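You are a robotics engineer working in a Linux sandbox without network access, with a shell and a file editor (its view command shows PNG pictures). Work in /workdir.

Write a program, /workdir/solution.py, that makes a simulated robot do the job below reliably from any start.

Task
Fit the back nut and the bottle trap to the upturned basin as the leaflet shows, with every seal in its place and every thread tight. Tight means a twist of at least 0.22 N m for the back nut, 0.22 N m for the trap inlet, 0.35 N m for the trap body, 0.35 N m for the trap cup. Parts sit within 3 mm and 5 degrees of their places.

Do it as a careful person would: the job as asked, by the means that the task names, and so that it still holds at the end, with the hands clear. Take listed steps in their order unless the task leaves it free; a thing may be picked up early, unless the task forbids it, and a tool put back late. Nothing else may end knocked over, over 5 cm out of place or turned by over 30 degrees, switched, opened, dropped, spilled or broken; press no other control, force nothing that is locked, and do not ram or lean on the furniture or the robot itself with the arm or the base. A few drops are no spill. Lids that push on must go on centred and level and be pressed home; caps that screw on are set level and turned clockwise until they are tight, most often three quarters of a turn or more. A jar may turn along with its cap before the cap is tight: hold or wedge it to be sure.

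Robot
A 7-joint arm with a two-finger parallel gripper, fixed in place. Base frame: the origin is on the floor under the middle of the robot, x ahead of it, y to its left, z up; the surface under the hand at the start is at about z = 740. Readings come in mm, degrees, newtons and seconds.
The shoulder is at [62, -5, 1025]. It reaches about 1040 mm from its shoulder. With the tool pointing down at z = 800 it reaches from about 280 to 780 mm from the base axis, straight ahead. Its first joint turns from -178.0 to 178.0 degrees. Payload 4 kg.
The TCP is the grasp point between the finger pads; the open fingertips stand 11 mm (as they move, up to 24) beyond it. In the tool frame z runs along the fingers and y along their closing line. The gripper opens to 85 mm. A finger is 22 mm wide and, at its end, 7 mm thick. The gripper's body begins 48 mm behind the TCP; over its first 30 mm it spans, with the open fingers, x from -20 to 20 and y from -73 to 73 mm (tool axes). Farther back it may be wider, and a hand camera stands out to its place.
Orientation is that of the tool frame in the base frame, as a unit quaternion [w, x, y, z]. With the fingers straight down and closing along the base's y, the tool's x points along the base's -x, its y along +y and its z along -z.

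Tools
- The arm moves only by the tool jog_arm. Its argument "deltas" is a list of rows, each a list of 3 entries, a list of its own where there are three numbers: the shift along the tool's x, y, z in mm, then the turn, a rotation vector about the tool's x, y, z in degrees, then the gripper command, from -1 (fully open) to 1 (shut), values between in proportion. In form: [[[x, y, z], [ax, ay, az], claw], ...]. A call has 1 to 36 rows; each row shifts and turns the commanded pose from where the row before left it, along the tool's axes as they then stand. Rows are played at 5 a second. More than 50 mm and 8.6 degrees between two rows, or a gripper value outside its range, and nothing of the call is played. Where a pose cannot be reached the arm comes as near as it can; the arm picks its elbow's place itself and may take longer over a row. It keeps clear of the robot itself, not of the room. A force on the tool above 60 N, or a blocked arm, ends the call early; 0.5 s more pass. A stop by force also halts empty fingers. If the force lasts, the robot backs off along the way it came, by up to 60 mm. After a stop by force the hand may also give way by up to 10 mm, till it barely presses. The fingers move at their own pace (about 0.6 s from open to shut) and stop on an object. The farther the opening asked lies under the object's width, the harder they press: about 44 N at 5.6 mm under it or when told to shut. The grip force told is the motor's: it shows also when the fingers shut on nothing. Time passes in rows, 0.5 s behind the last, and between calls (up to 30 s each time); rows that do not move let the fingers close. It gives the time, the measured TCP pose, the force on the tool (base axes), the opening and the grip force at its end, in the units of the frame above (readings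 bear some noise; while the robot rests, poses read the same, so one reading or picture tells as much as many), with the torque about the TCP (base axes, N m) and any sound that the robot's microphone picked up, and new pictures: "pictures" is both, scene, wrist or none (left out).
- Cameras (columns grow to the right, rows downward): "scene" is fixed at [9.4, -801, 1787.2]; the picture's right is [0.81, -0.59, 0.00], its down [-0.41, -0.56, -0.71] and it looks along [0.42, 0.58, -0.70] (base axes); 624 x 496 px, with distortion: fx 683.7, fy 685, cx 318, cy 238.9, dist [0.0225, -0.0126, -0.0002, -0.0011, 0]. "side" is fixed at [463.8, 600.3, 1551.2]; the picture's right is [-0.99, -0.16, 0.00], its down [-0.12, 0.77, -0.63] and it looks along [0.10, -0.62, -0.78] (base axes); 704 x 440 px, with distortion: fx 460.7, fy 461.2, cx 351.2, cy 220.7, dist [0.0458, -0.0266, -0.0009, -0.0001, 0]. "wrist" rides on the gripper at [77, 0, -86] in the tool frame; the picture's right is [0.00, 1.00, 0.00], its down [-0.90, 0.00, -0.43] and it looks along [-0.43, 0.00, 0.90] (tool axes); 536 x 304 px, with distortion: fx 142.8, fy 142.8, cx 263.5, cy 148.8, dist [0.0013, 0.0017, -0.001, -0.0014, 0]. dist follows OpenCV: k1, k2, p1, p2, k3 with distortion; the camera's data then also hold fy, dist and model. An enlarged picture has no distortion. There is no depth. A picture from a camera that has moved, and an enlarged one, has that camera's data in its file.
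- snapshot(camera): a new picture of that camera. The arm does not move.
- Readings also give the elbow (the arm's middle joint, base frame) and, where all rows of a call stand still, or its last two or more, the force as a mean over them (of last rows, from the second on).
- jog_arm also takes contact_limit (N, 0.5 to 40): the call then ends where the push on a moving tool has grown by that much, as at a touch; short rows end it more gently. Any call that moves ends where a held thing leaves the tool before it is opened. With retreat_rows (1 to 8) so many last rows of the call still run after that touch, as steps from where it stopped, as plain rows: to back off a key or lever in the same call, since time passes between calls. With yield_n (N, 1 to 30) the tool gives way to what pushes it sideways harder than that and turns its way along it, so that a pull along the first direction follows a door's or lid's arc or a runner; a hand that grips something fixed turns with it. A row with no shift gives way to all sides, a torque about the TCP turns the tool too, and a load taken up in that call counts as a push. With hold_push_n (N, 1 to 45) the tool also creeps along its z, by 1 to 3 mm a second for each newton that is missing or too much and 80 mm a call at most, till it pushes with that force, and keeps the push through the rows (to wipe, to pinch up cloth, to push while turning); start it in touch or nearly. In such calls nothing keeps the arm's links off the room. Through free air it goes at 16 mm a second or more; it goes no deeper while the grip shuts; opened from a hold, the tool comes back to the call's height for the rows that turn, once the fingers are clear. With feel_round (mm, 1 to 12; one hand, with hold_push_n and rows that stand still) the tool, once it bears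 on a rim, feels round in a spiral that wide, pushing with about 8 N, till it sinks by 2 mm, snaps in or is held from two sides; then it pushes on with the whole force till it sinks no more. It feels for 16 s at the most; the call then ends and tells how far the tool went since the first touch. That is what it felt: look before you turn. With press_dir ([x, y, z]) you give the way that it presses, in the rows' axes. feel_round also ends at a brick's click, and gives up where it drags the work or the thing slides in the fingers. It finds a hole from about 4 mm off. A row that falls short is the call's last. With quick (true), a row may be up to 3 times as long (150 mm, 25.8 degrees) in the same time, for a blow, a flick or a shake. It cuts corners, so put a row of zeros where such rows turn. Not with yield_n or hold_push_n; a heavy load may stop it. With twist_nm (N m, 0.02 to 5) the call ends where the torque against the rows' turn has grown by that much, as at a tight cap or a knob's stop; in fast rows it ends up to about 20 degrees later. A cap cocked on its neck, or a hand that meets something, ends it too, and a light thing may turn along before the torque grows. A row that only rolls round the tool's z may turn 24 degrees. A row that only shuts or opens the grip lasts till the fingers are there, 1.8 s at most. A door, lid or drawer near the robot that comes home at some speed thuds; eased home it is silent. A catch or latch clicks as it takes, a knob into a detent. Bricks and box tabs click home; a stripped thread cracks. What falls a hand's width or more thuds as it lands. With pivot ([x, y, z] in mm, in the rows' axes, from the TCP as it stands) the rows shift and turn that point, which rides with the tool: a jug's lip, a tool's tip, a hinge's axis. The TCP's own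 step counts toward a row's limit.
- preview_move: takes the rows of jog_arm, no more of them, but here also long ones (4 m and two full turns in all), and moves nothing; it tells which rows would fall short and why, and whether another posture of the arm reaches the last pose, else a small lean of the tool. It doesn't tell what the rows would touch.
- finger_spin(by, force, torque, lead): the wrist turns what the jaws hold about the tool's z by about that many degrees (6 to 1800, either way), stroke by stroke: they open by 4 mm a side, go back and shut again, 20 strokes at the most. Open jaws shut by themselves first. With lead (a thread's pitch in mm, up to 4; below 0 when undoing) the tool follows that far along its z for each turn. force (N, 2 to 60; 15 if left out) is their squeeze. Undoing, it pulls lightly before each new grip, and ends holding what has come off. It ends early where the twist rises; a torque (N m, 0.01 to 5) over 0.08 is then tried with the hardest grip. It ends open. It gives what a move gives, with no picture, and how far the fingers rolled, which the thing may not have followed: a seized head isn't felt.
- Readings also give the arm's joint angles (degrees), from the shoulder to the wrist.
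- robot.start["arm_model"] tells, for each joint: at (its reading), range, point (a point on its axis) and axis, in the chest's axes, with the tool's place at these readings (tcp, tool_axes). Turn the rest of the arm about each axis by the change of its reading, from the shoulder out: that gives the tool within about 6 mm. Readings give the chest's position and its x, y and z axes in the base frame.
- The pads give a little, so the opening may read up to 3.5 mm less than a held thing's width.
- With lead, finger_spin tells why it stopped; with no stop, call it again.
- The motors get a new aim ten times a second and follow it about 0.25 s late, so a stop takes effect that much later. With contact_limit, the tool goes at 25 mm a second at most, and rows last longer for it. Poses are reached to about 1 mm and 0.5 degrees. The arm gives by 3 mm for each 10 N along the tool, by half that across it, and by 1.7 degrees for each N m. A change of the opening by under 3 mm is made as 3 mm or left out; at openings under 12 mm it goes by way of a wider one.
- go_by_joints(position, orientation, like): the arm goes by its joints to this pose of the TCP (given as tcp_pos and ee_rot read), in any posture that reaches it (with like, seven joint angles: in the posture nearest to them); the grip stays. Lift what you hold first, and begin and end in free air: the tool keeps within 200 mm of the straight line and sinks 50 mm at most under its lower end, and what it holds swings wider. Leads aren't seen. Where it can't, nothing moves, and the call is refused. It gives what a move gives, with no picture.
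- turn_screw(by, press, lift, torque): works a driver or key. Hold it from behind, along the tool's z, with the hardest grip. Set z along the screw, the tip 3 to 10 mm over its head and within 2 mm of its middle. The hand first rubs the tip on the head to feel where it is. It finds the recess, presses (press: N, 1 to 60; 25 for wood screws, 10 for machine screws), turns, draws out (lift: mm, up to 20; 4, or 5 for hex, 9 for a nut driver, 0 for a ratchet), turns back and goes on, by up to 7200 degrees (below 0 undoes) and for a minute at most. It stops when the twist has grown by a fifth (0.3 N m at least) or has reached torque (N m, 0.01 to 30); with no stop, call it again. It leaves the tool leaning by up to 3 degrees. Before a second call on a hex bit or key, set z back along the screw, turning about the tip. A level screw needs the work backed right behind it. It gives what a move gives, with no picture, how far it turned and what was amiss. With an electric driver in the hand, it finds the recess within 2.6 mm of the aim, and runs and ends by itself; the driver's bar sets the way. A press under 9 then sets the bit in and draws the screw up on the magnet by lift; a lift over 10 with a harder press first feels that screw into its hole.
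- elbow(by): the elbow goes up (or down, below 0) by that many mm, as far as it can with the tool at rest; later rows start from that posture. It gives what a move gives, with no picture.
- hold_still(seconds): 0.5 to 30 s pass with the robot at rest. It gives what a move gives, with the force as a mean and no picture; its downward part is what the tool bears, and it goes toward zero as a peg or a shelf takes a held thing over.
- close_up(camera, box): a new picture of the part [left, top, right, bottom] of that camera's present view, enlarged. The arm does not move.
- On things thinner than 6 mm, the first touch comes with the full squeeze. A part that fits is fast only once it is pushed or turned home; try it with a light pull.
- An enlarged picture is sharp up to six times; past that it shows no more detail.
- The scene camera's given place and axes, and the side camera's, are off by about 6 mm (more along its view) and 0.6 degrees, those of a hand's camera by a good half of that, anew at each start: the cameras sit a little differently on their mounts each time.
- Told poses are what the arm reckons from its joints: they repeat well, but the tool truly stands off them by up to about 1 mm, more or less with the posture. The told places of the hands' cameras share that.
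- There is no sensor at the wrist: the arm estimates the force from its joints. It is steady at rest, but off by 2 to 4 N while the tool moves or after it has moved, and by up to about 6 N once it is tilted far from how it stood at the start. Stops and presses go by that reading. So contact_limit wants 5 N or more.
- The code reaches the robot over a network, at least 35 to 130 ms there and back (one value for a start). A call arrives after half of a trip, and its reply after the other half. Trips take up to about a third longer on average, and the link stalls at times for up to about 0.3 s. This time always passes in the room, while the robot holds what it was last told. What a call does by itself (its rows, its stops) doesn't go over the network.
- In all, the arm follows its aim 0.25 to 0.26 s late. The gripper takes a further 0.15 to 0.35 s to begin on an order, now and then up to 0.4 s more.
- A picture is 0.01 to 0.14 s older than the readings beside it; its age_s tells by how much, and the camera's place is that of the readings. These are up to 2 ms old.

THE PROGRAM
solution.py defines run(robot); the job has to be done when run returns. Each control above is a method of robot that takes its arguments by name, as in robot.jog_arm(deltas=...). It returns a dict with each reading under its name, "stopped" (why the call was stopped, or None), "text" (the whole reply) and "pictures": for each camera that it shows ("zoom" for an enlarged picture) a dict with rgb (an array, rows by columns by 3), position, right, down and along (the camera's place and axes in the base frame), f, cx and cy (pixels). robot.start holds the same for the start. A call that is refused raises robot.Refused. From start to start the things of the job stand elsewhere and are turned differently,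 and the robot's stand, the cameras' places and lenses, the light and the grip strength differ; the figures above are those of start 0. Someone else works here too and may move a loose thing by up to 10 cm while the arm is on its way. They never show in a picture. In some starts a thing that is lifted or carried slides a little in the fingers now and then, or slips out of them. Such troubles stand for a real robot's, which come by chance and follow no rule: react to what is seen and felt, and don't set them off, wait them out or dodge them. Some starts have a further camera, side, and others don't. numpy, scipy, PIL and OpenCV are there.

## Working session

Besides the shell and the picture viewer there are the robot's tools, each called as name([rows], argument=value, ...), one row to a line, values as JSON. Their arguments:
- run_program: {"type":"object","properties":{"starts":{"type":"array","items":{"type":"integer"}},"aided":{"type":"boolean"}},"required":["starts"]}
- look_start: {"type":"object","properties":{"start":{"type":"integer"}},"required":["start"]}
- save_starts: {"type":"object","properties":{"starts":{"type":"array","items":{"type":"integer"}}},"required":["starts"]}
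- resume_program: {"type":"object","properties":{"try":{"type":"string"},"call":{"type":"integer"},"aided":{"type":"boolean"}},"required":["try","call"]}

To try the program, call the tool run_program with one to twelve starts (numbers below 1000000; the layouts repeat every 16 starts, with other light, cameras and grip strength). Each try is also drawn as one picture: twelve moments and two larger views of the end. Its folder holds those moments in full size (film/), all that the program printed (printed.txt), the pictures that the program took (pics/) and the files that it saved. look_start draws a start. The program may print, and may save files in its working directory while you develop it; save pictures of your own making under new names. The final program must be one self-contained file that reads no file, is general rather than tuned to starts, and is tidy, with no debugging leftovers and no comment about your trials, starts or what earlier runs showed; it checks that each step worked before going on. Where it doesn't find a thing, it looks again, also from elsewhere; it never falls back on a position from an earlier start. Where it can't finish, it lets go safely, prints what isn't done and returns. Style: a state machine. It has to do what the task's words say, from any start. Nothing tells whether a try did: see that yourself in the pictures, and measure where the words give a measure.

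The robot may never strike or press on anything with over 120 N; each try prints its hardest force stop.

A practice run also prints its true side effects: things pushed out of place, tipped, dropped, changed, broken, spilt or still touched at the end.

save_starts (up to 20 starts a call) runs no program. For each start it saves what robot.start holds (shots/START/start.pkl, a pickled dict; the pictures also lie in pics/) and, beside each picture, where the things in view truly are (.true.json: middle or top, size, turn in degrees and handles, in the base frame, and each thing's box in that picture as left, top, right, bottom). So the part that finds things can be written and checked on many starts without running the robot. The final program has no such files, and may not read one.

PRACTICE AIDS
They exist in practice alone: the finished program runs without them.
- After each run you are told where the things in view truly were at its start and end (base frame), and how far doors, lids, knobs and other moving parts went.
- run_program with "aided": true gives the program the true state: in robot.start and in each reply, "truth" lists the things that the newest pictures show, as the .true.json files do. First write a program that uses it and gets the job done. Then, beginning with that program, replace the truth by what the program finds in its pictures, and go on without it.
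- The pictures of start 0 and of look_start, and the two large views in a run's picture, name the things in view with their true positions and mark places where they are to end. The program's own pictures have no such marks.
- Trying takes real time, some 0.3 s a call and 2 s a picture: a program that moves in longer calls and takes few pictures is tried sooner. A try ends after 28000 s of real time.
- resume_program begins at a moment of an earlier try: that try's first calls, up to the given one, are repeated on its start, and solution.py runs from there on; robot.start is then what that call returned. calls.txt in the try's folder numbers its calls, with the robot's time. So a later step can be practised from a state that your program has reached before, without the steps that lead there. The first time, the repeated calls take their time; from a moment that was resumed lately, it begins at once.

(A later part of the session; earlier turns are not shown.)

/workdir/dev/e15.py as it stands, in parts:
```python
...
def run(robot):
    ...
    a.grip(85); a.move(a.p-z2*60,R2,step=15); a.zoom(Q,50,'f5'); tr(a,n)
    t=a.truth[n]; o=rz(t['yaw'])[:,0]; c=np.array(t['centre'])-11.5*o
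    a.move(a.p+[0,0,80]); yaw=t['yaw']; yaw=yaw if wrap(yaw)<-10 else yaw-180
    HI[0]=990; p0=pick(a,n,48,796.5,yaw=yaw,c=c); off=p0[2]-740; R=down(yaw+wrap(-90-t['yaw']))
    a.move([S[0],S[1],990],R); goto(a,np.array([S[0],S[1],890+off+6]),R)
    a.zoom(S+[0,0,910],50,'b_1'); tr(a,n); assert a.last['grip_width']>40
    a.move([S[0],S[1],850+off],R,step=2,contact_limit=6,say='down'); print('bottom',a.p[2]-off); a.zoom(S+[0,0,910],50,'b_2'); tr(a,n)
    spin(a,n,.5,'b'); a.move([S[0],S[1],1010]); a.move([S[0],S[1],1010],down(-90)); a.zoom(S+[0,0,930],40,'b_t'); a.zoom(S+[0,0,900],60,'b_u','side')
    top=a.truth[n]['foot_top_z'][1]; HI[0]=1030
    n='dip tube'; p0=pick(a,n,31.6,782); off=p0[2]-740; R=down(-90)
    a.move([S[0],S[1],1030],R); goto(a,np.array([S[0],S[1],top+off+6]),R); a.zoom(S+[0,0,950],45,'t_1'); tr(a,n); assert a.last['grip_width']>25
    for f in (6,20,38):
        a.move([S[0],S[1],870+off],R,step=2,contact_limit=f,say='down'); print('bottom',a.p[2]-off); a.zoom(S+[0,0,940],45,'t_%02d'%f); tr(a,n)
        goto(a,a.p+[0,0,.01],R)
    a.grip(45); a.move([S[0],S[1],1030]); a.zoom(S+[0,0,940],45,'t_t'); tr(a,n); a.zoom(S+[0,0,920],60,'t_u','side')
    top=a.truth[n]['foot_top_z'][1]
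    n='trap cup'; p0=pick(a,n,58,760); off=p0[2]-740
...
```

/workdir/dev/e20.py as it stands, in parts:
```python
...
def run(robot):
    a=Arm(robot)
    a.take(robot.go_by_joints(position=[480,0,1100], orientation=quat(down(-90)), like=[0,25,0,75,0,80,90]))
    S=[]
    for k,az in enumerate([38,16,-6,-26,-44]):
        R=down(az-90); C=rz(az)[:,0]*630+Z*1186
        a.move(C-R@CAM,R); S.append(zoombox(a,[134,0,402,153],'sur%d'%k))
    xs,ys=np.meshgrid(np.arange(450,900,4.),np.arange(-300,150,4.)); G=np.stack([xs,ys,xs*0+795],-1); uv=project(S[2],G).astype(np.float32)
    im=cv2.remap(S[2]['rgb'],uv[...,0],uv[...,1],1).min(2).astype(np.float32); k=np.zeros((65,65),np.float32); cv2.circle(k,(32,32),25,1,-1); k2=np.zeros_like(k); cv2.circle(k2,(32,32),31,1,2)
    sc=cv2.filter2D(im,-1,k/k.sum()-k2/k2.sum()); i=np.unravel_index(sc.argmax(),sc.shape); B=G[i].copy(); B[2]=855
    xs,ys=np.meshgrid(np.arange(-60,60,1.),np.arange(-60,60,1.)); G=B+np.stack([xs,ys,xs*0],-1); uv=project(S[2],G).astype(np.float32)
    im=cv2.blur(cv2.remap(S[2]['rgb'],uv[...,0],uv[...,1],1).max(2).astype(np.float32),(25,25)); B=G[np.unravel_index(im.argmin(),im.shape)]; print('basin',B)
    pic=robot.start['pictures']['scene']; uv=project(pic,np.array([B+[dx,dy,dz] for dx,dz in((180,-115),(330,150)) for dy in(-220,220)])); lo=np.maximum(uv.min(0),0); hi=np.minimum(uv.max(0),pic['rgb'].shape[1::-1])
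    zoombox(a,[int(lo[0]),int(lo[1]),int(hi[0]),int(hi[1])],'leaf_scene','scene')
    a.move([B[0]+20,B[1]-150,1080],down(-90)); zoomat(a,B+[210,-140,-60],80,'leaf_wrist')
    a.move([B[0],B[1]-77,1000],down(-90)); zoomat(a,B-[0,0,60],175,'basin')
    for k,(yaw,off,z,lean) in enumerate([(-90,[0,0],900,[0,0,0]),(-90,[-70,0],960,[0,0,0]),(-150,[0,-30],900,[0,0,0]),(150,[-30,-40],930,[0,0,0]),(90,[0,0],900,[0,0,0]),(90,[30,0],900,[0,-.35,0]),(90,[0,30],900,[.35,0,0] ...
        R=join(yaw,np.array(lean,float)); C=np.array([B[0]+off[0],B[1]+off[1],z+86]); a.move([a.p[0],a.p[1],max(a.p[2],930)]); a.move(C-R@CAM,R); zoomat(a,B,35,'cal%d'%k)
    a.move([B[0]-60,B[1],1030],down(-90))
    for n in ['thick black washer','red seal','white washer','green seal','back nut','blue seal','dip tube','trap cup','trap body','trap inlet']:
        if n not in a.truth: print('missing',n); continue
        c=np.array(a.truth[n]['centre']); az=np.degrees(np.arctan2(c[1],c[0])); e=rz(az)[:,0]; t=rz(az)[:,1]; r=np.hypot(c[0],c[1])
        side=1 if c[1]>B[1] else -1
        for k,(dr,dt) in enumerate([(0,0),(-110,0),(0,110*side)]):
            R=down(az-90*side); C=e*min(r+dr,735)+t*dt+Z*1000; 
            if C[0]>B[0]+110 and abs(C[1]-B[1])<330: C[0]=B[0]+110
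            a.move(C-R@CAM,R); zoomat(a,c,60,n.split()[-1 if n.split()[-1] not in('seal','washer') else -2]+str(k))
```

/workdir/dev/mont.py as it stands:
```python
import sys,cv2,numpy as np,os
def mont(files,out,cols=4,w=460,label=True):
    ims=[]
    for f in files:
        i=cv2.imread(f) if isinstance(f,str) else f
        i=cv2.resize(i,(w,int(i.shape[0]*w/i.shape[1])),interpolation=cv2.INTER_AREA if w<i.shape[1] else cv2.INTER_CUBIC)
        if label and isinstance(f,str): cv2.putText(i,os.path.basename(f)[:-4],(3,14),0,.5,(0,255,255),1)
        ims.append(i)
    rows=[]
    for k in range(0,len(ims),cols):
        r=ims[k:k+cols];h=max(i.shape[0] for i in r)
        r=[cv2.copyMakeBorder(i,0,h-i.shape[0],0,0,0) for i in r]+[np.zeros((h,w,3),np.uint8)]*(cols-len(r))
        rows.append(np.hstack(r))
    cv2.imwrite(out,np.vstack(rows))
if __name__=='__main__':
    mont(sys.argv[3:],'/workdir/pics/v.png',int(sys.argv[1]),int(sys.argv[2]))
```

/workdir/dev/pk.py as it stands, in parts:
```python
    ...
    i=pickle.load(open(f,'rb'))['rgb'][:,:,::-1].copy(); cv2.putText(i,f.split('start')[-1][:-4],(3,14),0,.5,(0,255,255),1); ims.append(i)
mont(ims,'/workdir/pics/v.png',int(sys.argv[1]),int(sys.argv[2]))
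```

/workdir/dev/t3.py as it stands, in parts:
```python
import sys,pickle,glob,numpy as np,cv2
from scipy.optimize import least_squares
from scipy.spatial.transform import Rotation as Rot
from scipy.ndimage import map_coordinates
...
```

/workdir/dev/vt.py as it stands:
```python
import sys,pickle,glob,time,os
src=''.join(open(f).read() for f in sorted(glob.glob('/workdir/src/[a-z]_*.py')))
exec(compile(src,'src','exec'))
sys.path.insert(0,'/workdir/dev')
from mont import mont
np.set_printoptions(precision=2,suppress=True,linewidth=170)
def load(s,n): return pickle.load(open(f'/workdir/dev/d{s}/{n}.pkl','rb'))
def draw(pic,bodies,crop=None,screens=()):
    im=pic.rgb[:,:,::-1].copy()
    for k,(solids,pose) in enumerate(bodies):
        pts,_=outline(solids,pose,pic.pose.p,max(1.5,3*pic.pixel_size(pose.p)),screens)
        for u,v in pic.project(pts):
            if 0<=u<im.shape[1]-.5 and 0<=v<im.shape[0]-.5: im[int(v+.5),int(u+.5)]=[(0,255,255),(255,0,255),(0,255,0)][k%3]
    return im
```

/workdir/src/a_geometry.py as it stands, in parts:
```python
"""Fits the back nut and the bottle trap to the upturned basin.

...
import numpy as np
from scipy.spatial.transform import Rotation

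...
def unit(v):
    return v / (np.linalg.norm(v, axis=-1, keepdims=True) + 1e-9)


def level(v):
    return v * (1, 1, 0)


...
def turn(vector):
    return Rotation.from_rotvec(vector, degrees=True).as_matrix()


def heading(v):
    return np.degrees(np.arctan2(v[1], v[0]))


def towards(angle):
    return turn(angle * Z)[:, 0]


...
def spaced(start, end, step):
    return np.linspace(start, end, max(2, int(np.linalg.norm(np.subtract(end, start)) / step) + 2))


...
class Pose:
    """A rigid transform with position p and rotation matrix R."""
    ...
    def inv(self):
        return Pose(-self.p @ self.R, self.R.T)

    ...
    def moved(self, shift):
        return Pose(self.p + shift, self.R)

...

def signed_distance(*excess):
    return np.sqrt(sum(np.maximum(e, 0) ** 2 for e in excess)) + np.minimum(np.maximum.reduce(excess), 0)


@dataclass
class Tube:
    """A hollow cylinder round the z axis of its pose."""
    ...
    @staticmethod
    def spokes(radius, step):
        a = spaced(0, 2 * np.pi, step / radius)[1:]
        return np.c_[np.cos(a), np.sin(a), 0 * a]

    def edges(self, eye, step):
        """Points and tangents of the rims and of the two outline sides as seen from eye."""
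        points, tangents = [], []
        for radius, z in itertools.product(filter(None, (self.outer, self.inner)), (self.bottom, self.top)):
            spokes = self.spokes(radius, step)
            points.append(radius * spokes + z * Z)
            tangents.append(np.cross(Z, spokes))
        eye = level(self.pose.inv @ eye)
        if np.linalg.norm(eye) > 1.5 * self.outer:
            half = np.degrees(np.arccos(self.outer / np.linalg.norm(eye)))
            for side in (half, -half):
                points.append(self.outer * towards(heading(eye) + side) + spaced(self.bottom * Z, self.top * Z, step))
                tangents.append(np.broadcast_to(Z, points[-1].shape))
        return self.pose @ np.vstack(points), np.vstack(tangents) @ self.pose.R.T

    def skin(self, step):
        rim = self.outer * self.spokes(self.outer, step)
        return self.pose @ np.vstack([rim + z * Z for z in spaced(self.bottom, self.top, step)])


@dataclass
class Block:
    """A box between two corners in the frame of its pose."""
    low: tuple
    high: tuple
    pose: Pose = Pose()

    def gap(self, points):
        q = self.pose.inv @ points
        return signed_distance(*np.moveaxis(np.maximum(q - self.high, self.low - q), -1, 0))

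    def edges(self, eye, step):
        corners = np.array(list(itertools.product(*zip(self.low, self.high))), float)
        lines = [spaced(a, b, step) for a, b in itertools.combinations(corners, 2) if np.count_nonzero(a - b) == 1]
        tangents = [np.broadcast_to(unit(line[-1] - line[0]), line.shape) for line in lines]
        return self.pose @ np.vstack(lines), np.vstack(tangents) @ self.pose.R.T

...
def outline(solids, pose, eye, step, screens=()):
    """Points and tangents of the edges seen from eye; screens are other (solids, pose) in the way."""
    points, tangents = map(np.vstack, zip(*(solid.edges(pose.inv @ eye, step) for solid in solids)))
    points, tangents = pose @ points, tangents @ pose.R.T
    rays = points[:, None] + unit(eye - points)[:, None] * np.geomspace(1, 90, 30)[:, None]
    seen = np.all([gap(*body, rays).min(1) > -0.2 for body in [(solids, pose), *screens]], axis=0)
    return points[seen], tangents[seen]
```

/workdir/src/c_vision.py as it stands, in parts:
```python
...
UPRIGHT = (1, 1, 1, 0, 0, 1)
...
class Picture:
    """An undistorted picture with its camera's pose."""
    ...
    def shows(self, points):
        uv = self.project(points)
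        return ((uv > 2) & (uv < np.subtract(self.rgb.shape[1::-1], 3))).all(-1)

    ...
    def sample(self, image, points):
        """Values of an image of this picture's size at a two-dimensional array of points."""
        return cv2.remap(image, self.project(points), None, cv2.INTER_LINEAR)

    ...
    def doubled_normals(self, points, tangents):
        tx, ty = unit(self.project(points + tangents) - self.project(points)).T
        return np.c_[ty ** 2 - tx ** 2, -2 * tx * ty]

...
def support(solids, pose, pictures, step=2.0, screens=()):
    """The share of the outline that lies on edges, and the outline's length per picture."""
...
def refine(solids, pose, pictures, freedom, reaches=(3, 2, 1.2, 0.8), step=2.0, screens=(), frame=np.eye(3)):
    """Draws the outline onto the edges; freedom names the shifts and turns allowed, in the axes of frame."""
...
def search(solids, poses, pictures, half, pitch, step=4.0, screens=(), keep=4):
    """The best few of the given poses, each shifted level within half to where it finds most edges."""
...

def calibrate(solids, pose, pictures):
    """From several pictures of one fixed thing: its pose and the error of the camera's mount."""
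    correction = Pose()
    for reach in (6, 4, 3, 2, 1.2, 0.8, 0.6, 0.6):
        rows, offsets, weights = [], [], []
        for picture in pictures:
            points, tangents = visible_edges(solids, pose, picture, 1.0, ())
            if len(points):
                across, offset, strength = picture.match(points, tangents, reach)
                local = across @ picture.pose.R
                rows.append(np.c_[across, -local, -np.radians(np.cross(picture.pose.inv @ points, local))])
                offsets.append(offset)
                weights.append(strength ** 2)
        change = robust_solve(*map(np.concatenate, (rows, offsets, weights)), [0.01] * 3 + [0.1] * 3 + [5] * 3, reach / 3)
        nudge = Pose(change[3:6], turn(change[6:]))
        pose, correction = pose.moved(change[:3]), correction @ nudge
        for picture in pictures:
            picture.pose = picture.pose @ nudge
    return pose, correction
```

```bash
cd /workdir; python3 - <<'E'
s=open('src/c_vision.py').read()
i=s.index('def calibrate')
s=s[:i]+'''def calibrate(pictures, sightings, height):
    """From sightings of one point of known height: its place and the error of the camera's mount."""
    def misfit(x):
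        place, correction = np.r_[x[:2], height], Pose(x[2:5], turn(x[5:]))
        errors = []
        for picture, sighting in zip(pictures, sightings):
            local = picture.pose.inv @ sighting
            error = correction @ local - picture.pose.inv @ place
            errors.append(error - 0.7 * (error @ unit(local)) * unit(local))
        return np.concatenate([*errors, 0.04 * x[2:5], 0.3 * x[5:]])

    x = least_squares(misfit, np.r_[np.mean(sightings, axis=0)[:2], np.zeros(6)], loss='soft_l1', f_scale=0.4).x
    return np.r_[x[:2], height], Pose(x[2:5], turn(x[5:])), np.sqrt(np.mean(misfit(x) ** 2))
'''
open('src/c_vision.py','w').write(s)
s=open('src/a_geometry.py').read().replace("from scipy.spatial","from scipy.optimize import least_squares\nfrom scipy.spatial"); open('src/a_geometry.py','w').write(s)
E
cat > dev/t10.py <<'E'
exec(open('/workdir/dev/vt.py').read())
B0={0:(712,-51),1:(617,-97),2:(617,-49),3:(618,-53),4:(620,-150),5:(621,-147),6:(719,-50),7:(617,-150),8:(669,4),9:(719,-98),10:(616,-102),11:(619,-154),12:(617,-95),13:(664,-102),14:(615,-98),15:(715,0)}
class Rim(Tube):
    def edges(self,eye,step):
        p,t=Tube.edges(self,eye,step); k=p[:,2]>self.top-.01; return p[k],t[k]
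STUB=[Rim(float(sys.argv[1]),float(sys.argv[2]),-3,0)]
out={}
for s in range(16):
    t=time.time(); P=[Picture(load(s,'cal%d'%k)) for k in range(6)]
    pose=Pose([*B0[s],854.7]); S=[]
    for p in P:
        c=[refine(STUB,q,[p],UPRIGHT,(2,1.2,.8,.6),1) for q in search(STUB,[pose.moved(Z*d) for d in(-5,0,5)],[p],12,1.2,2)]
        S.append(max(c,key=lambda q:support(STUB,q,[p])[0]))
    sup=[support(STUB,q,[p])[0] for p,q in zip(P,S)]
    place,c,rms=calibrate(P,[q.p for q in S],854.7); out[s]=(place,c.p,c.R)
    res=np.array([(p.pose@c)@(p.pose.inv@q.p)-place for p,q in zip(P,S)])
    print(s,place,c.p,Rotation.from_matrix(c.R).as_rotvec(degrees=True),'rms %.2f'%rms,'dz',res[:,2],'sup %.2f'%min(sup))
pickle.dump(out,open('/workdir/dev/cal.pkl','wb'))
mont([draw(p,[(STUB,q)]) for p,q in zip(P,S)],'/workdir/pics/v.png',3,536)
E
python3 dev/t10.py 20.5 16.23
```

```text
0 [717.4  -50.53 854.7 ] [ 3.13 -0.17 -1.23] [ 0.05  0.27 -0.19] rms 0.13 dz [ 0.07 -0.89 -0.34 -0.6  -0.27 -0.29] sup 0.70
1 [618.81 -98.62 854.7 ] [ 2.23  2.82 -2.03] [ 0.23 -0.12 -0.32] rms 0.10 dz [-0.2  -0.56 -0.32 -0.22 -0.31 -0.51] sup 0.71
2 [617.31 -48.87 854.7 ] [-2.84  1.74 -5.46] [-0.01  0.37  0.24] rms 0.22 dz [-0.14 -1.43 -0.52 -0.81 -0.36 -0.76] sup 0.65
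3 [618.35 -50.21 854.7 ] [-0.4  -1.07  0.69] [ 0.37 -0.05  0.02] rms 0.14 dz [-0.51 -0.69 -0.49 -0.12 -0.42 -0.8 ] sup 0.71
4 [ 619.17 -148.65  854.7 ] [ 1.71  0.53 -3.29] [ 0.07 -0.43  0.11] rms 0.32 dz [-0.44 -0.6  -0.83 -0.84 -0.19 -0.68] sup 0.63
5 [ 617.79 -149.26  854.7 ] [-1.14  3.76  0.25] [ 0.06 -0.26  0.11] rms 0.31 dz [-0.18 -1.94 -0.35 -0.75 -0.27 -1.22] sup 0.69
6 [717.21 -49.35 854.7 ] [-0.01 -0.96 -3.22] [-0.14 -0.5  -0.09] rms 0.13 dz [-0.48 -0.78 -0.19 -0.55 -0.33 -0.57] sup 0.65
7 [ 617.78 -149.35  854.7 ] [ 2.16  1.39 -6.08] [ 0.34 -0.35  0.04] rms 0.28 dz [-0.45 -1.72 -1.52 -0.59 -0.26 -1.14] sup 0.74
8 [668.03   1.16 854.7 ] [-1.62  1.99  3.69] [ 0.25  0.32 -0.03] rms 0.33 dz [ 0.11 -0.7  -0.18 -0.64 -0.06 -3.17] sup 0.64
9 [718.76 -99.58 854.7 ] [ 1.4  -0.8  -3.64] [-0.65 -0.54 -0.11] rms 0.14 dz [-0.2  -0.55 -0.7  -0.56 -0.57 -0.15] sup 0.71
10 [617.41 -99.88 854.7 ] [ 3.58  0.45 -8.02] [ 0.17 -0.45 -0.01] rms 0.18 dz [-0.3  -1.06 -0.46 -0.4   0.11 -1.06] sup 0.66
11 [ 618.55 -150.9   854.7 ] [-0.85 -2.85  7.6 ] [ 0.3  -0.06  0.1 ] rms 0.24 dz [-0.34 -1.26 -0.54 -0.55 -0.47 -1.31] sup 0.68
12 [618.74 -99.13 854.7 ] [1.03 1.87 6.74] [ 0.11 -0.1   0.57] rms 0.36 dz [-0.05 -1.07 -0.04 -0.37 -0.2  -3.37] sup 0.70
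13 [667.91 -99.52 854.7 ] [ 2.58  0.31 -7.75] [ 0.04 -0.08  0.02] rms 0.12 dz [-0.03 -0.82 -0.41 -0.33 -0.29 -0.23] sup 0.68
14 [618.04 -99.96 854.7 ] [ 1.14  4.24 -8.56] [-0.17  0.37 -0.07] rms 0.12 dz [-0.13 -0.85 -0.14 -0.38 -0.05 -0.03] sup 0.72
15 [718.77   0.09 854.7 ] [ 3.28 -0.63 -0.83] [-0.24 -0.1  -0.14] rms 0.16 dz [-1.01 -1.   -0.53 -0.29  0.04  0.92] sup 0.71
```

View /workdir/pics/v.png

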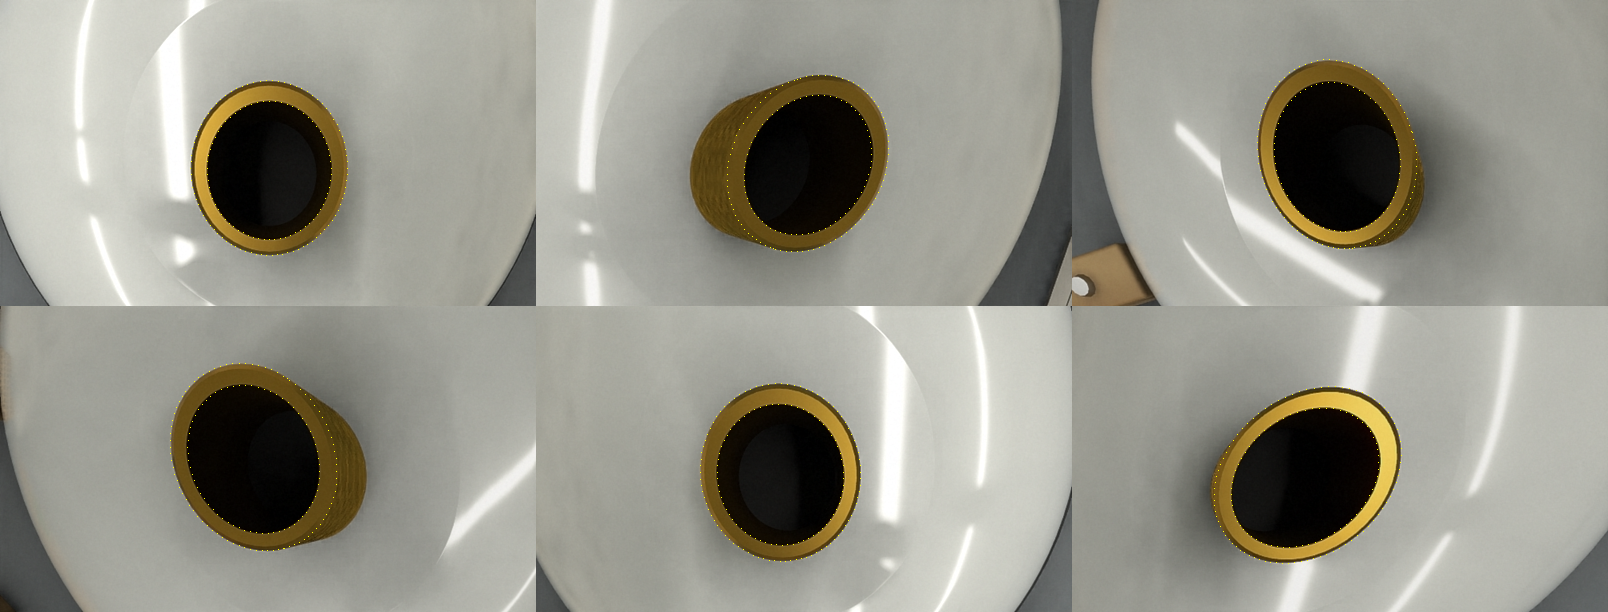

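```bash
cd /workdir; sed -i 's/^STUB=.*/STUB=[Tube(float(sys.argv[1]),0,0,0)]/' dev/t10.py; python3 dev/t10.py 16.2 | cut -c1-130
cat > dev/t11.py <<'E'
exec(open('/workdir/dev/vt.py').read())
CAL=pickle.load(open('/workdir/dev/cal.pkl','rb'))
M={'black':('thick black washer',[Tube(27.5,21.5,0,8)],8),'white':('white washer',[Tube(27.5,21.5,0,4)],4),'red':('red seal',[Tube(21.65,17,0,5)],5),'green':('green seal',[Tube(28.6,25,0,4)],4),
'nut':('back nut',[Tube(27,20.5,0,15)],15),'blue':('blue seal',[Tube(19,12,7,11)],11),'tube':('dip tube',[Tube(15.65,13.5,0,60)],60),'cup':('trap cup',[Tube(29,0,0,42)],48),'inlet':('trap inlet',[Tube(26,0,0,20),Tube(16,13.5,20,47)],47),
'body':('trap body',[Tube(27,17,0,55),Tube(24,20,55,70),Tube(15,13,27,50,Pose((0,0,37),turn(90*Y)))],70)}
ims=[]
for n,(name,solids,h) in M.items():
    rs=np.arange(8,32,.2); zs=np.arange(h+4,-4,-.2 if h<20 else -.4); acc=np.zeros((len(zs),len(rs))); cnt=0; errs=[]
    for s in range(16):
        D=[load(s,n+str(k)) for k in range(3)]; t=D[0]['truth'][name]
        if t['tilt'] and n!='body': continue
        P=[Picture(d,Pose(*CAL[s][1:])) for d in D]; c=np.array(t['centre'])
        if n=='body':
            o=towards(t['yaw']); a=towards(t['yaw']-90); pose=Pose(c-11.5*o-35*a,np.c_[o,np.cross(a,o),a])
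        else: pose=Pose([c[0],c[1],t['foot_top_z'][0]])
        q=refine(solids,pose,P,PLANAR,(1.5,1,.8)); errs.append([*(q.p-pose.p)[:2],support(solids,q,P)[0]])
        sp=Tube.spokes(1,.12)
        for p in P:
            G=q@(rs[None,:,None,None]*sp+zs[:,None,None,None]*Z); f=p.sample(p.edge_field,G.reshape(-1,len(sp),3)).reshape(len(zs),len(rs),len(sp),2)
            dn=p.doubled_normals(q@(20*sp+h/2*Z),np.cross(Z,sp)@q.R.T); acc+=(np.maximum((f*dn).sum(-1),0)**2).mean(-1); cnt+=1
    acc/=cnt; errs=np.array(errs); print(n,'err mean',errs.mean(0),'sd',errs.std(0))
    pk=np.argwhere((acc==cv2.dilate(acc,np.ones((11,5))))&(acc>.25*acc.max())); print('   ',sorted([(round(float(acc[i,j]),2),round(float(rs[j]),1),round(float(zs[i]),1)) for i,j in pk],reverse=True)[:8])
    im=cv2.applyColorMap((acc/acc.max()*255).astype(np.uint8),cv2.COLORMAP_INFERNO); im=cv2.resize(im,None,fx=2.5,fy=2.5 if h<20 else 2.5); cv2.putText(im,n,(3,14),0,.5,(255,255,255),1); ims.append(im)
mont(ims,'/workdir/pics/v.png',5,300)
E
python3 dev/t11.py
```

```text
0 [717.44 -50.56 854.7 ] [ 3.09 -0.49 -0.61] [ 0.05  0.3  -0.18] rms 0.09 dz [ 0.37 -0.4  -0.26 -0.3  -0.28 -0.29] sup 0.84
1 [618.86 -98.64 854.7 ] [ 2.18  2.46 -1.33] [ 0.22 -0.1  -0.29] rms 0.07 dz [-0.01 -0.32 -0.23  0.25 -0.18 -0.21] sup 0.85
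2 [617.38 -48.89 854.7 ] [-2.98  1.45 -4.91] [-0.    0.42  0.29] rms 0.17 dz [-0.14 -0.92 -0.37 -0.47 -0.48 -0.58] sup 0.82
3 [618.39 -50.24 854.7 ] [-0.49 -1.51  1.45] [ 0.34 -0.02  0.06] rms 0.08 dz [-0.2  -0.38 -0.42  0.31 -0.19 -0.46] sup 0.85
4 [ 619.3  -148.67  854.7 ] [ 1.74  0.14 -2.53] [ 0.07 -0.43  0.16] rms 0.28 dz [-0.36  0.07 -0.89 -0.45 -0.24 -0.43] sup 0.78
5 [ 617.83 -149.26  854.7 ] [-1.4   3.45  1.07] [ 0.1  -0.16  0.16] rms 0.23 dz [-0.17 -1.46 -0.57 -0.4  -0.13 -0.74] sup 0.85
6 [717.26 -49.38 854.7 ] [-0.07 -1.31 -2.52] [-0.14 -0.46 -0.07] rms 0.07 dz [-0.42 -0.09 -0.4   0.11 -0.01 -0.36] sup 0.83
7 [ 617.83 -149.37  854.7 ] [ 2.04  1.16 -5.4 ] [ 0.37 -0.31  0.07] rms 0.24 dz [-0.3  -1.37 -1.47 -0.48 -0.24 -1.03] sup 0.87
8 [668.04   1.15 854.7 ] [-1.46  1.48  4.37] [ 0.19  0.3  -0.08] rms 0.14 dz [ 0.1  -0.52 -0.28 -0.37 -0.33 -0.46] sup 0.80
9 [718.8 -99.6 854.7] [ 1.32 -1.11 -2.97] [-0.64 -0.52 -0.08] rms 0.10 dz [-0.35  0.01 -0.64 -0.1  -0.54 -0.19] sup 0.86
10 [617.45 -99.91 854.7 ] [ 3.51  0.04 -7.26] [ 0.17 -0.42  0.02] rms 0.13 dz [-0.08 -0.33 -0.44 -0.08  0.21 -1.11] sup 0.82
11 [ 618.59 -150.96  854.7 ] [-0.96 -3.19  8.26] [ 0.29 -0.02  0.15] rms 0.14 dz [-0.33 -0.87 -0.34 -0.31 -0.41 -0.26] sup 0.84
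12 [618.71 -99.11 854.7 ] [1.12 1.18 7.46] [ 0.01 -0.1   0.47] rms 0.13 dz [-0.15 -0.83 -0.08 -0.02 -0.35 -0.66] sup 0.86
13 [667.97 -99.55 854.7 ] [ 2.47 -0.09 -7.11] [ 0.02 -0.03  0.05] rms 0.09 dz [ 0.13 -0.23 -0.27  0.01 -0.19 -0.38] sup 0.84
14 [ 618.09 -100.    854.7 ] [ 1.06  3.88 -7.85] [-0.17  0.4  -0.05] rms 0.09 dz [ 0.06 -0.41  0.05  0.    0.16 -0.06] sup 0.86
15 [718.81   0.06 854.7 ] [ 3.29 -0.96 -0.17] [-0.25 -0.09 -0.12] rms 0.13 dz [-1.05 -0.2  -0.5  -0.03  0.17  0.93] sup 0.86
black err mean [-0.27  0.4   0.53] sd [0.56 0.71 0.04]
    [(0.54, 18.2, 3.2), (0.49, 27.8, 8.4), (0.37, 28.4, 2.8), (0.37, 21.4, 6.8), (0.36, 20.4, 9.2), (0.32, 21.2, 1.4), (0.25, 21.8, -3.8), (0.19, 26.8, -3.4)]
white err mean [-0.23  0.09  0.62] sd [0.62 0.65 0.03]
    [(0.68, 21.0, 3.2), (0.66, 28.2, 3.6), (0.44, 18.6, 2.6), (0.4, 21.6, -3.2), (0.36, 19.0, -2.8), (0.32, 18.2, 8.0)]
red err mean [-0.34  0.06  0.56] sd [0.56 0.62 0.04]
    [(0.61, 16.6, 4.2), (0.59, 22.0, 5.0), (0.54, 13.8, 3.2), (0.4, 14.2, -1.8), (0.34, 17.4, -3.8), (0.32, 13.6, 9.0), (0.2, 19.6, -2.2), (0.18, 20.6, -3.8)]
green err mean [-0.25  0.09  0.56] sd [0.55 0.64 0.05]
    [(0.6, 29.0, 3.8), (0.59, 25.2, 2.8), (0.54, 22.6, 1.8), (0.38, 26.0, -3.8), (0.37, 23.0, -2.8), (0.32, 22.0, 8.0), (0.24, 26.6, 8.0)]
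nut err mean [-0.34  0.16  0.37] sd [0.41 0.53 0.02]
    [(0.35, 20.6, 15.2), (0.33, 28.2, 0.2), (0.3, 26.6, 14.6), (0.22, 21.6, 0.2), (0.17, 18.4, 7.4), (0.11, 24.4, 7.2)]
blue err mean [-0.1   0.23  0.54] sd [0.61 0.84 0.04]
    [(0.65, 12.4, 10.6), (0.6, 19.6, 10.6), (0.32, 13.0, -1.6), (0.22, 10.4, 4.6), (0.18, 16.6, 1.4)]
tube err mean [-0.01 -0.02  0.64] sd [0.75 0.82 0.04]
    [(0.68, 13.4, 60.4), (0.64, 16.0, 59.2), (0.31, 13.8, 54.4), (0.28, 16.6, 4.0), (0.22, 16.4, 12.8), (0.22, 16.2, 17.2), (0.2, 19.6, 12.4), (0.2, 13.8, -3.6)]
cup err mean [ 0.01 -0.24  0.19] sd [0.62 0.56 0.04]
    [(0.21, 24.2, 45.6), (0.16, 27.0, 39.2), (0.15, 28.8, 36.8), (0.1, 29.2, 6.8), (0.09, 20.4, 31.6), (0.09, 19.0, 30.0), (0.08, 29.2, 24.4), (0.08, 28.4, -0.8)]
inlet err mean [0.13 0.04 0.35] sd [0.61 0.53 0.04]
    [(0.5, 12.8, 46.6), (0.3, 26.8, 17.4), (0.3, 26.2, 20.2), (0.27, 14.8, 43.4), (0.25, 13.4, 14.2), (0.23, 16.2, 40.6), (0.22, 14.8, 11.4), (0.19, 11.4, 43.0)]
body err mean [0.03 0.04 0.22] sd [0.69 0.57 0.03]
    [(0.19, 21.2, 70.0), (0.16, 27.6, 55.2), (0.12, 16.0, 69.2), (0.11, 28.0, 2.0), (0.11, 24.2, 67.2), (0.11, 23.8, 57.2), (0.11, 22.6, 57.2), (0.11, 21.0, 59.2)]
```

View /workdir/pics/v.png

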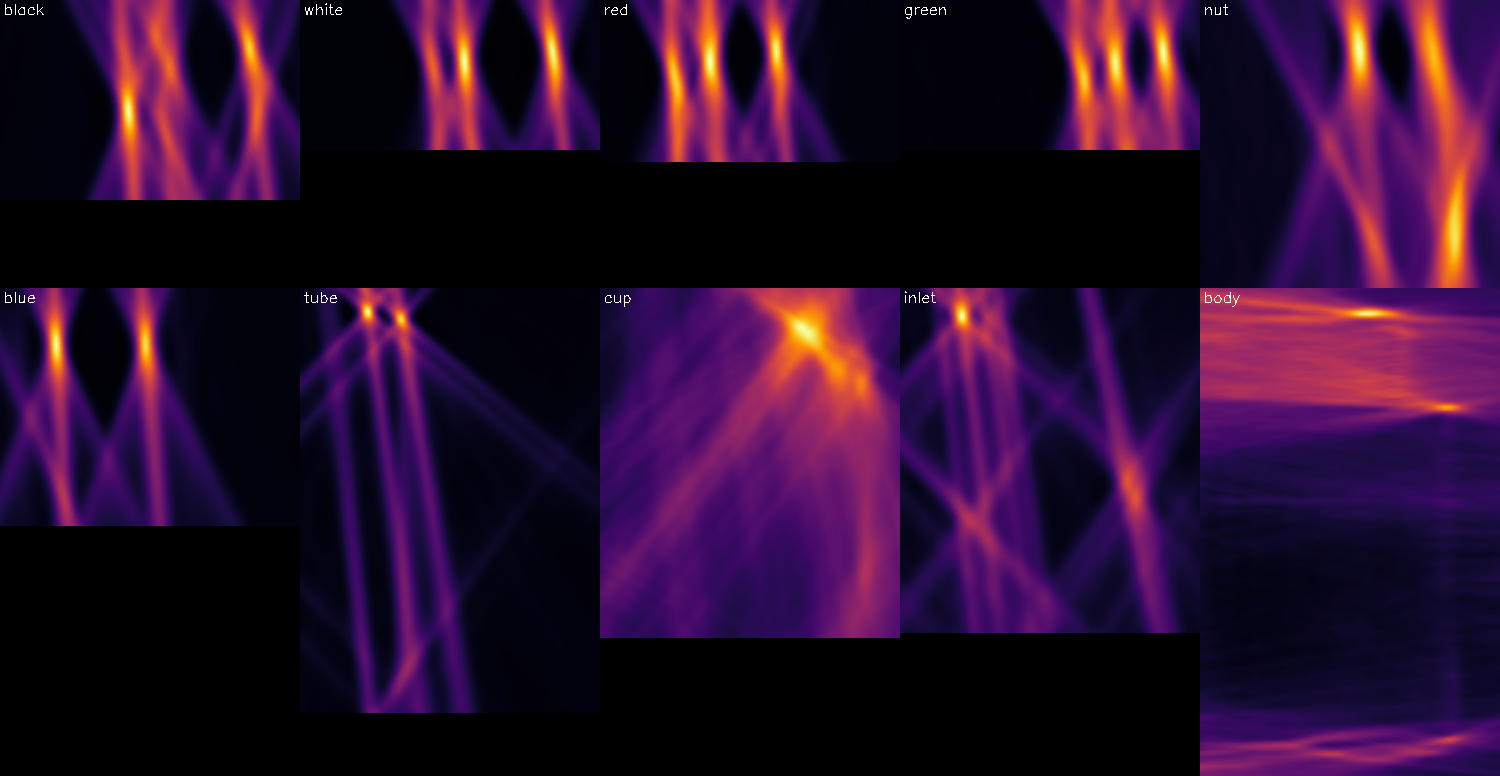

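```bash
cd /workdir; ls runs/023_start3 | tr '\n' ' '; python3 dev/mont.py 4 420 runs/003_start0/{back_nut_scene,blue_seal_scene,trap_cup_scene,trap_inlet_scene,trap_body_scene,trap_body_side}.png runs/023_start3/{c_u,b_u}.png
```

```text
b_1.pkl b_1.png b_2.pkl b_2.png b_s0.pkl b_s0.png b_s1.pkl b_s1.png b_t.pkl b_t.png b_u.pkl b_u.png c_1.pkl c_1.png c_2.pkl c_2.png c_s0.pkl c_s0.png c_u.pkl c_u.png calls.txt f0.pkl f0.png f1.pkl f1.png f2.pkl f2.png f3.pkl f3.png f4.pkl f4.png f5.pkl f5.png film film.png pics printed.txt solution.py t_06.pkl t_06.png t_1.pkl t_1.png t_20.pkl t_20.png t_38.pkl t_38.png t_t.pkl t_t.png t_u.pkl t_u.png 
```

View /workdir/pics/v.png

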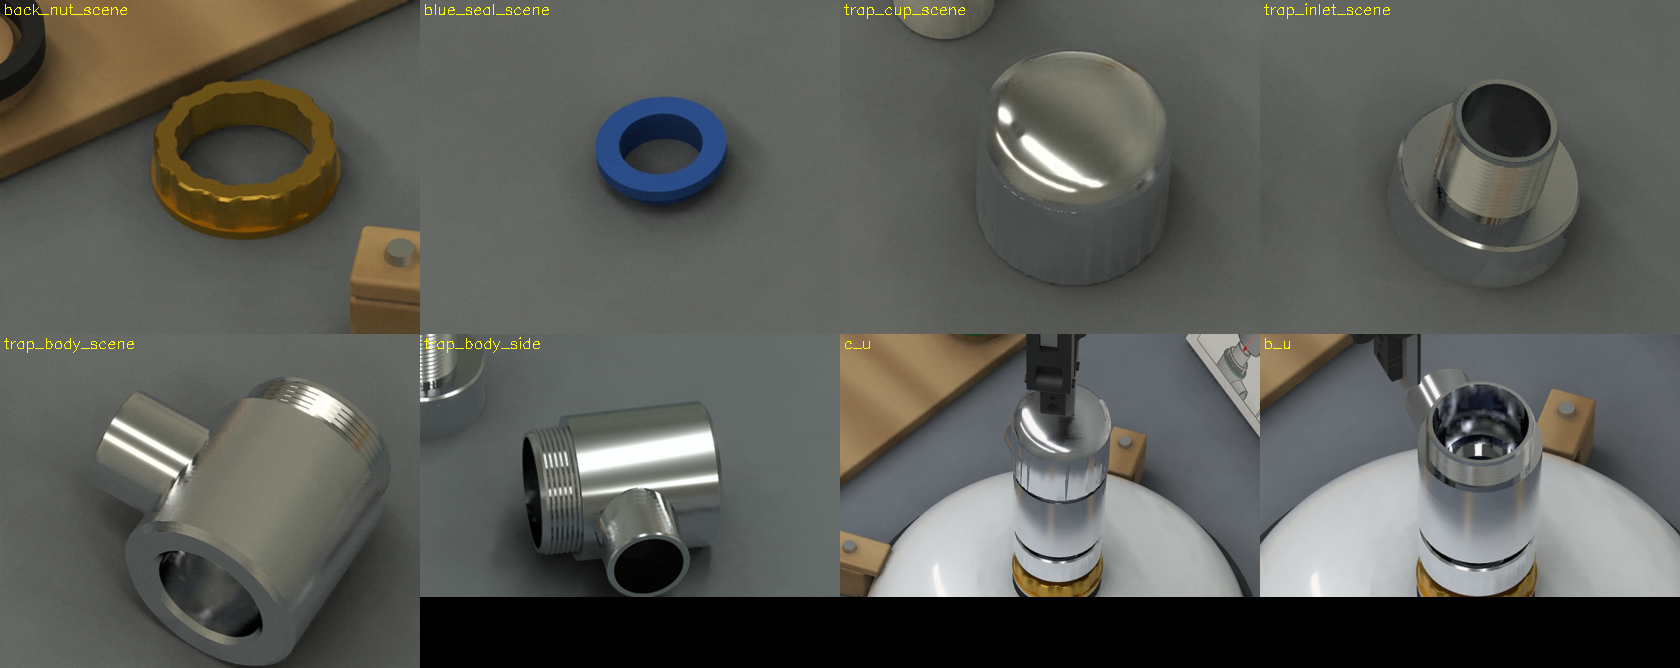

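```bash
cd /workdir; python3 - <<'E'
s=open('src/a_geometry.py').read()
i=s.index('def signed_distance'); j=s.index('@dataclass\nclass Block')
s=s[:i]+'''def spokes(radius, step):
    a = spaced(0, 2 * np.pi, min(step / radius, 0.5))[1:]
    return np.c_[np.cos(a), np.sin(a), 0 * a]


class Lathe:
    """A solid turned about the z axis of its pose from a closed profile of (radius, height) corners."""

    def __init__(self, *profile, pose=Pose()):
        self.pose = pose
        self.corners = np.array([complex(*corner) for corner in profile])
        self.sides = np.roll(self.corners, -1) - self.corners

    def gap(self, points):
        q = self.pose.inv @ points
        w = (np.hypot(q[..., 0], q[..., 1]) + 1j * q[..., 2])[..., None] - self.corners
        along = w / self.sides
        distance = np.abs(w - np.clip(along.real, 0, 1) * self.sides).min(-1)
        crossed = ((w.imag > 0) != (w.imag > self.sides.imag)) & (along.imag * self.sides.imag > 0)
        return np.where(crossed.sum(-1) % 2, -distance, distance)

    def edges(self, eye, step):
        """Points and tangents of the rims, and of the walls' outlines as seen from eye."""
        eye = level(self.pose.inv @ eye)
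        points, tangents = [], []
        for corner, side in zip(self.corners, self.sides):
            if corner.real:
                points.append(corner.real * spokes(corner.real, step) + corner.imag * Z)
                tangents.append(np.cross(Z, spokes(corner.real, step)))
            if side.imag > 3 * abs(side.real) and 0 < 1.5 * corner.real < np.linalg.norm(eye):
                half = np.degrees(np.arccos(corner.real / np.linalg.norm(eye)))
                for outward in (towards(heading(eye) + half), towards(heading(eye) - half)):
                    start, line = (w.real * outward + w.imag * Z for w in (corner, side))
                    points.append(spaced(start, start + line, step))
                    tangents.append(np.broadcast_to(unit(line), points[-1].shape))
        return self.pose @ np.vstack(points), np.vstack(tangents) @ self.pose.R.T

    def skin(self, step):
        section = np.concatenate([spaced(a, a + side, step)[:-1] for a, side in zip(self.corners, self.sides)])
        return self.pose @ np.vstack([w.real * spokes(w.real, step) + w.imag * Z for w in section if w.real > 1])


def tube(outer, inner, bottom, top, pose=Pose()):
    return Lathe((inner, bottom), (outer, bottom), (outer, top), (inner, top), pose=pose)


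'''+s[j:]
s=s.replace("""        return signed_distance(*np.moveaxis(np.maximum(q - self.high, self.low - q), -1, 0))""","""        excess = np.maximum(q - self.high, self.low - q)
        return np.linalg.norm(np.maximum(excess, 0), axis=-1) + np.minimum(excess.max(-1), 0)""")
s=s.replace("np.geomspace(1, 90, 30)","np.geomspace(1, 90, 22)")
open('src/a_geometry.py','w').write(s)
E
cat > dev/t12.py <<'E'
exec(open('/workdir/dev/vt.py').read())
CAL=pickle.load(open('/workdir/dev/cal.pkl','rb'))
M={'black':('thick black washer',24.5,8),'white':('white washer',24.5,4),'red':('red seal',19.3,5),'green':('green seal',27,4),'nut':('back nut',23.5,15),'blue':('blue seal',16,11),'tube':('dip tube',14.7,60),'cup':('trap cup',20,46),'inlet':('trap inlet',22,20),'wood':('white washer',12,3),'table':('dip tube',45,0)}
out={}
for s in range(16):
    C=Pose(*CAL[s][1:]); S=[Picture(load(s,'sur%d'%k),C) for k in range(5)]; ring=CAL[s][0]-50*Z+70*spokes(70,5)
    W=np.median(S[2].sample(S[2].rgb,ring[None])[0],0); print(W,end=' ')
    for n,(name,r,h) in M.items():
        d=load(s,{'wood':'white','table':'tube'}.get(n,n)+'0'); t=d['truth'][name]
        if t['tilt']: continue
        pts=np.array([*t['centre'][:2],t['foot_top_z'][0]+h])+r*spokes(r,2)
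        for tag,PP in(('close',[Picture(d,C)]),('sur',S)):
            for p in PP:
                if p.shows(pts).all(): out.setdefault((n,tag),[]).append(np.median(p.sample(p.rgb,pts[None])[0],0)/W)
print()
for k,v in out.items():
    v=np.array(v); f=np.c_[v.max(1),v[:,0]/v.sum(1),v[:,1]/v.sum(1),v[:,2]/v.sum(1)]; print('%-18s'%str(k),'min',f.min(0),'med',np.median(f,0),'max',f.max(0))
E
python3 dev/t12.py
```

```text
[157.5 164.  161. ] [162. 169. 167.] [184. 182. 165.] [150.  155.5 158. ] [166.  166.5 168. ] [171.5 181.5 182.5] [171.  166.  159.5] [184.5 198.  199. ] [167.  174.5 176. ] [170.5 176.5 176. ] [193. 201. 196.] [214.  207.  187.5] [181.5 179.  169. ] [162. 166. 163.] [202.5 207.5 196. ] [176. 177. 168.] 
('black', 'close') min [0.2  0.33 0.33 0.32] med [0.22 0.34 0.33 0.33] max [0.25 0.34 0.34 0.34]
('black', 'sur')   min [0.22 0.33 0.33 0.27] med [0.26 0.34 0.33 0.32] max [0.34 0.39 0.34 0.34]
('white', 'close') min [0.94 0.34 0.33 0.32] med [1.09 0.34 0.33 0.32] max [1.29 0.34 0.34 0.33]
('white', 'sur')   min [0.94 0.34 0.33 0.31] med [1.13 0.34 0.33 0.32] max [1.33 0.35 0.34 0.33]
('red', 'close')   min [0.74 0.58 0.22 0.18] med [0.85 0.59 0.22 0.19] max [0.95 0.6  0.23 0.2 ]
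('red', 'sur')     min [0.68 0.51 0.23 0.19] med [0.78 0.56 0.24 0.2 ] max [0.93 0.57 0.27 0.22]
('green', 'close') min [0.49 0.22 0.47 0.29] med [0.55 0.23 0.47 0.3 ] max [0.6  0.23 0.48 0.31]
('green', 'sur')   min [0.46 0.25 0.41 0.28] med [0.51 0.28 0.44 0.28] max [0.59 0.31 0.46 0.29]
('nut', 'close')   min [0.58 0.48 0.37 0.12] med [0.86 0.49 0.38 0.14] max [1.22 0.5  0.38 0.14]
('nut', 'sur')     min [0.53 0.39 0.36 0.14] med [0.75 0.47 0.37 0.17] max [1.33 0.49 0.4  0.22]
('blue', 'close')  min [0.69 0.15 0.28 0.54] med [0.77 0.17 0.29 0.54] max [0.91 0.17 0.29 0.56]
('blue', 'sur')    min [0.71 0.15 0.28 0.49] med [0.8  0.18 0.29 0.53] max [1.04 0.2  0.31 0.57]
('tube', 'close')  min [0.74 0.33 0.33 0.33] med [1.02 0.34 0.33 0.33] max [1.19 0.34 0.34 0.33]
('tube', 'sur')    min [0.64 0.33 0.33 0.33] med [0.89 0.34 0.33 0.33] max [1.1  0.34 0.34 0.33]
('cup', 'close')   min [0.51 0.33 0.33 0.33] med [0.65 0.33 0.34 0.33] max [0.78 0.34 0.34 0.33]
('cup', 'sur')     min [0.53 0.33 0.33 0.32] med [0.59 0.33 0.34 0.33] max [0.91 0.34 0.34 0.34]
('inlet', 'close') min [0.39 0.33 0.33 0.32] med [0.55 0.33 0.33 0.33] max [0.76 0.34 0.34 0.34]
('inlet', 'sur')   min [0.31 0.32 0.32 0.32] med [0.5  0.33 0.34 0.33] max [1.55 0.34 0.34 0.36]
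('wood', 'close')  min [0.7  0.41 0.34 0.24] med [0.81 0.42 0.34 0.24] max [0.96 0.42 0.34 0.25]
('wood', 'sur')    min [0.73 0.41 0.34 0.23] med [0.84 0.42 0.34 0.24] max [0.99 0.43 0.34 0.25]
('table', 'close') min [0.5  0.32 0.33 0.34] med [0.55 0.32 0.33 0.35] max [0.61 0.32 0.33 0.35]
('table', 'sur')   min [0.43 0.32 0.33 0.34] med [0.54 0.32 0.33 0.35] max [0.63 0.32 0.33 0.35]
```

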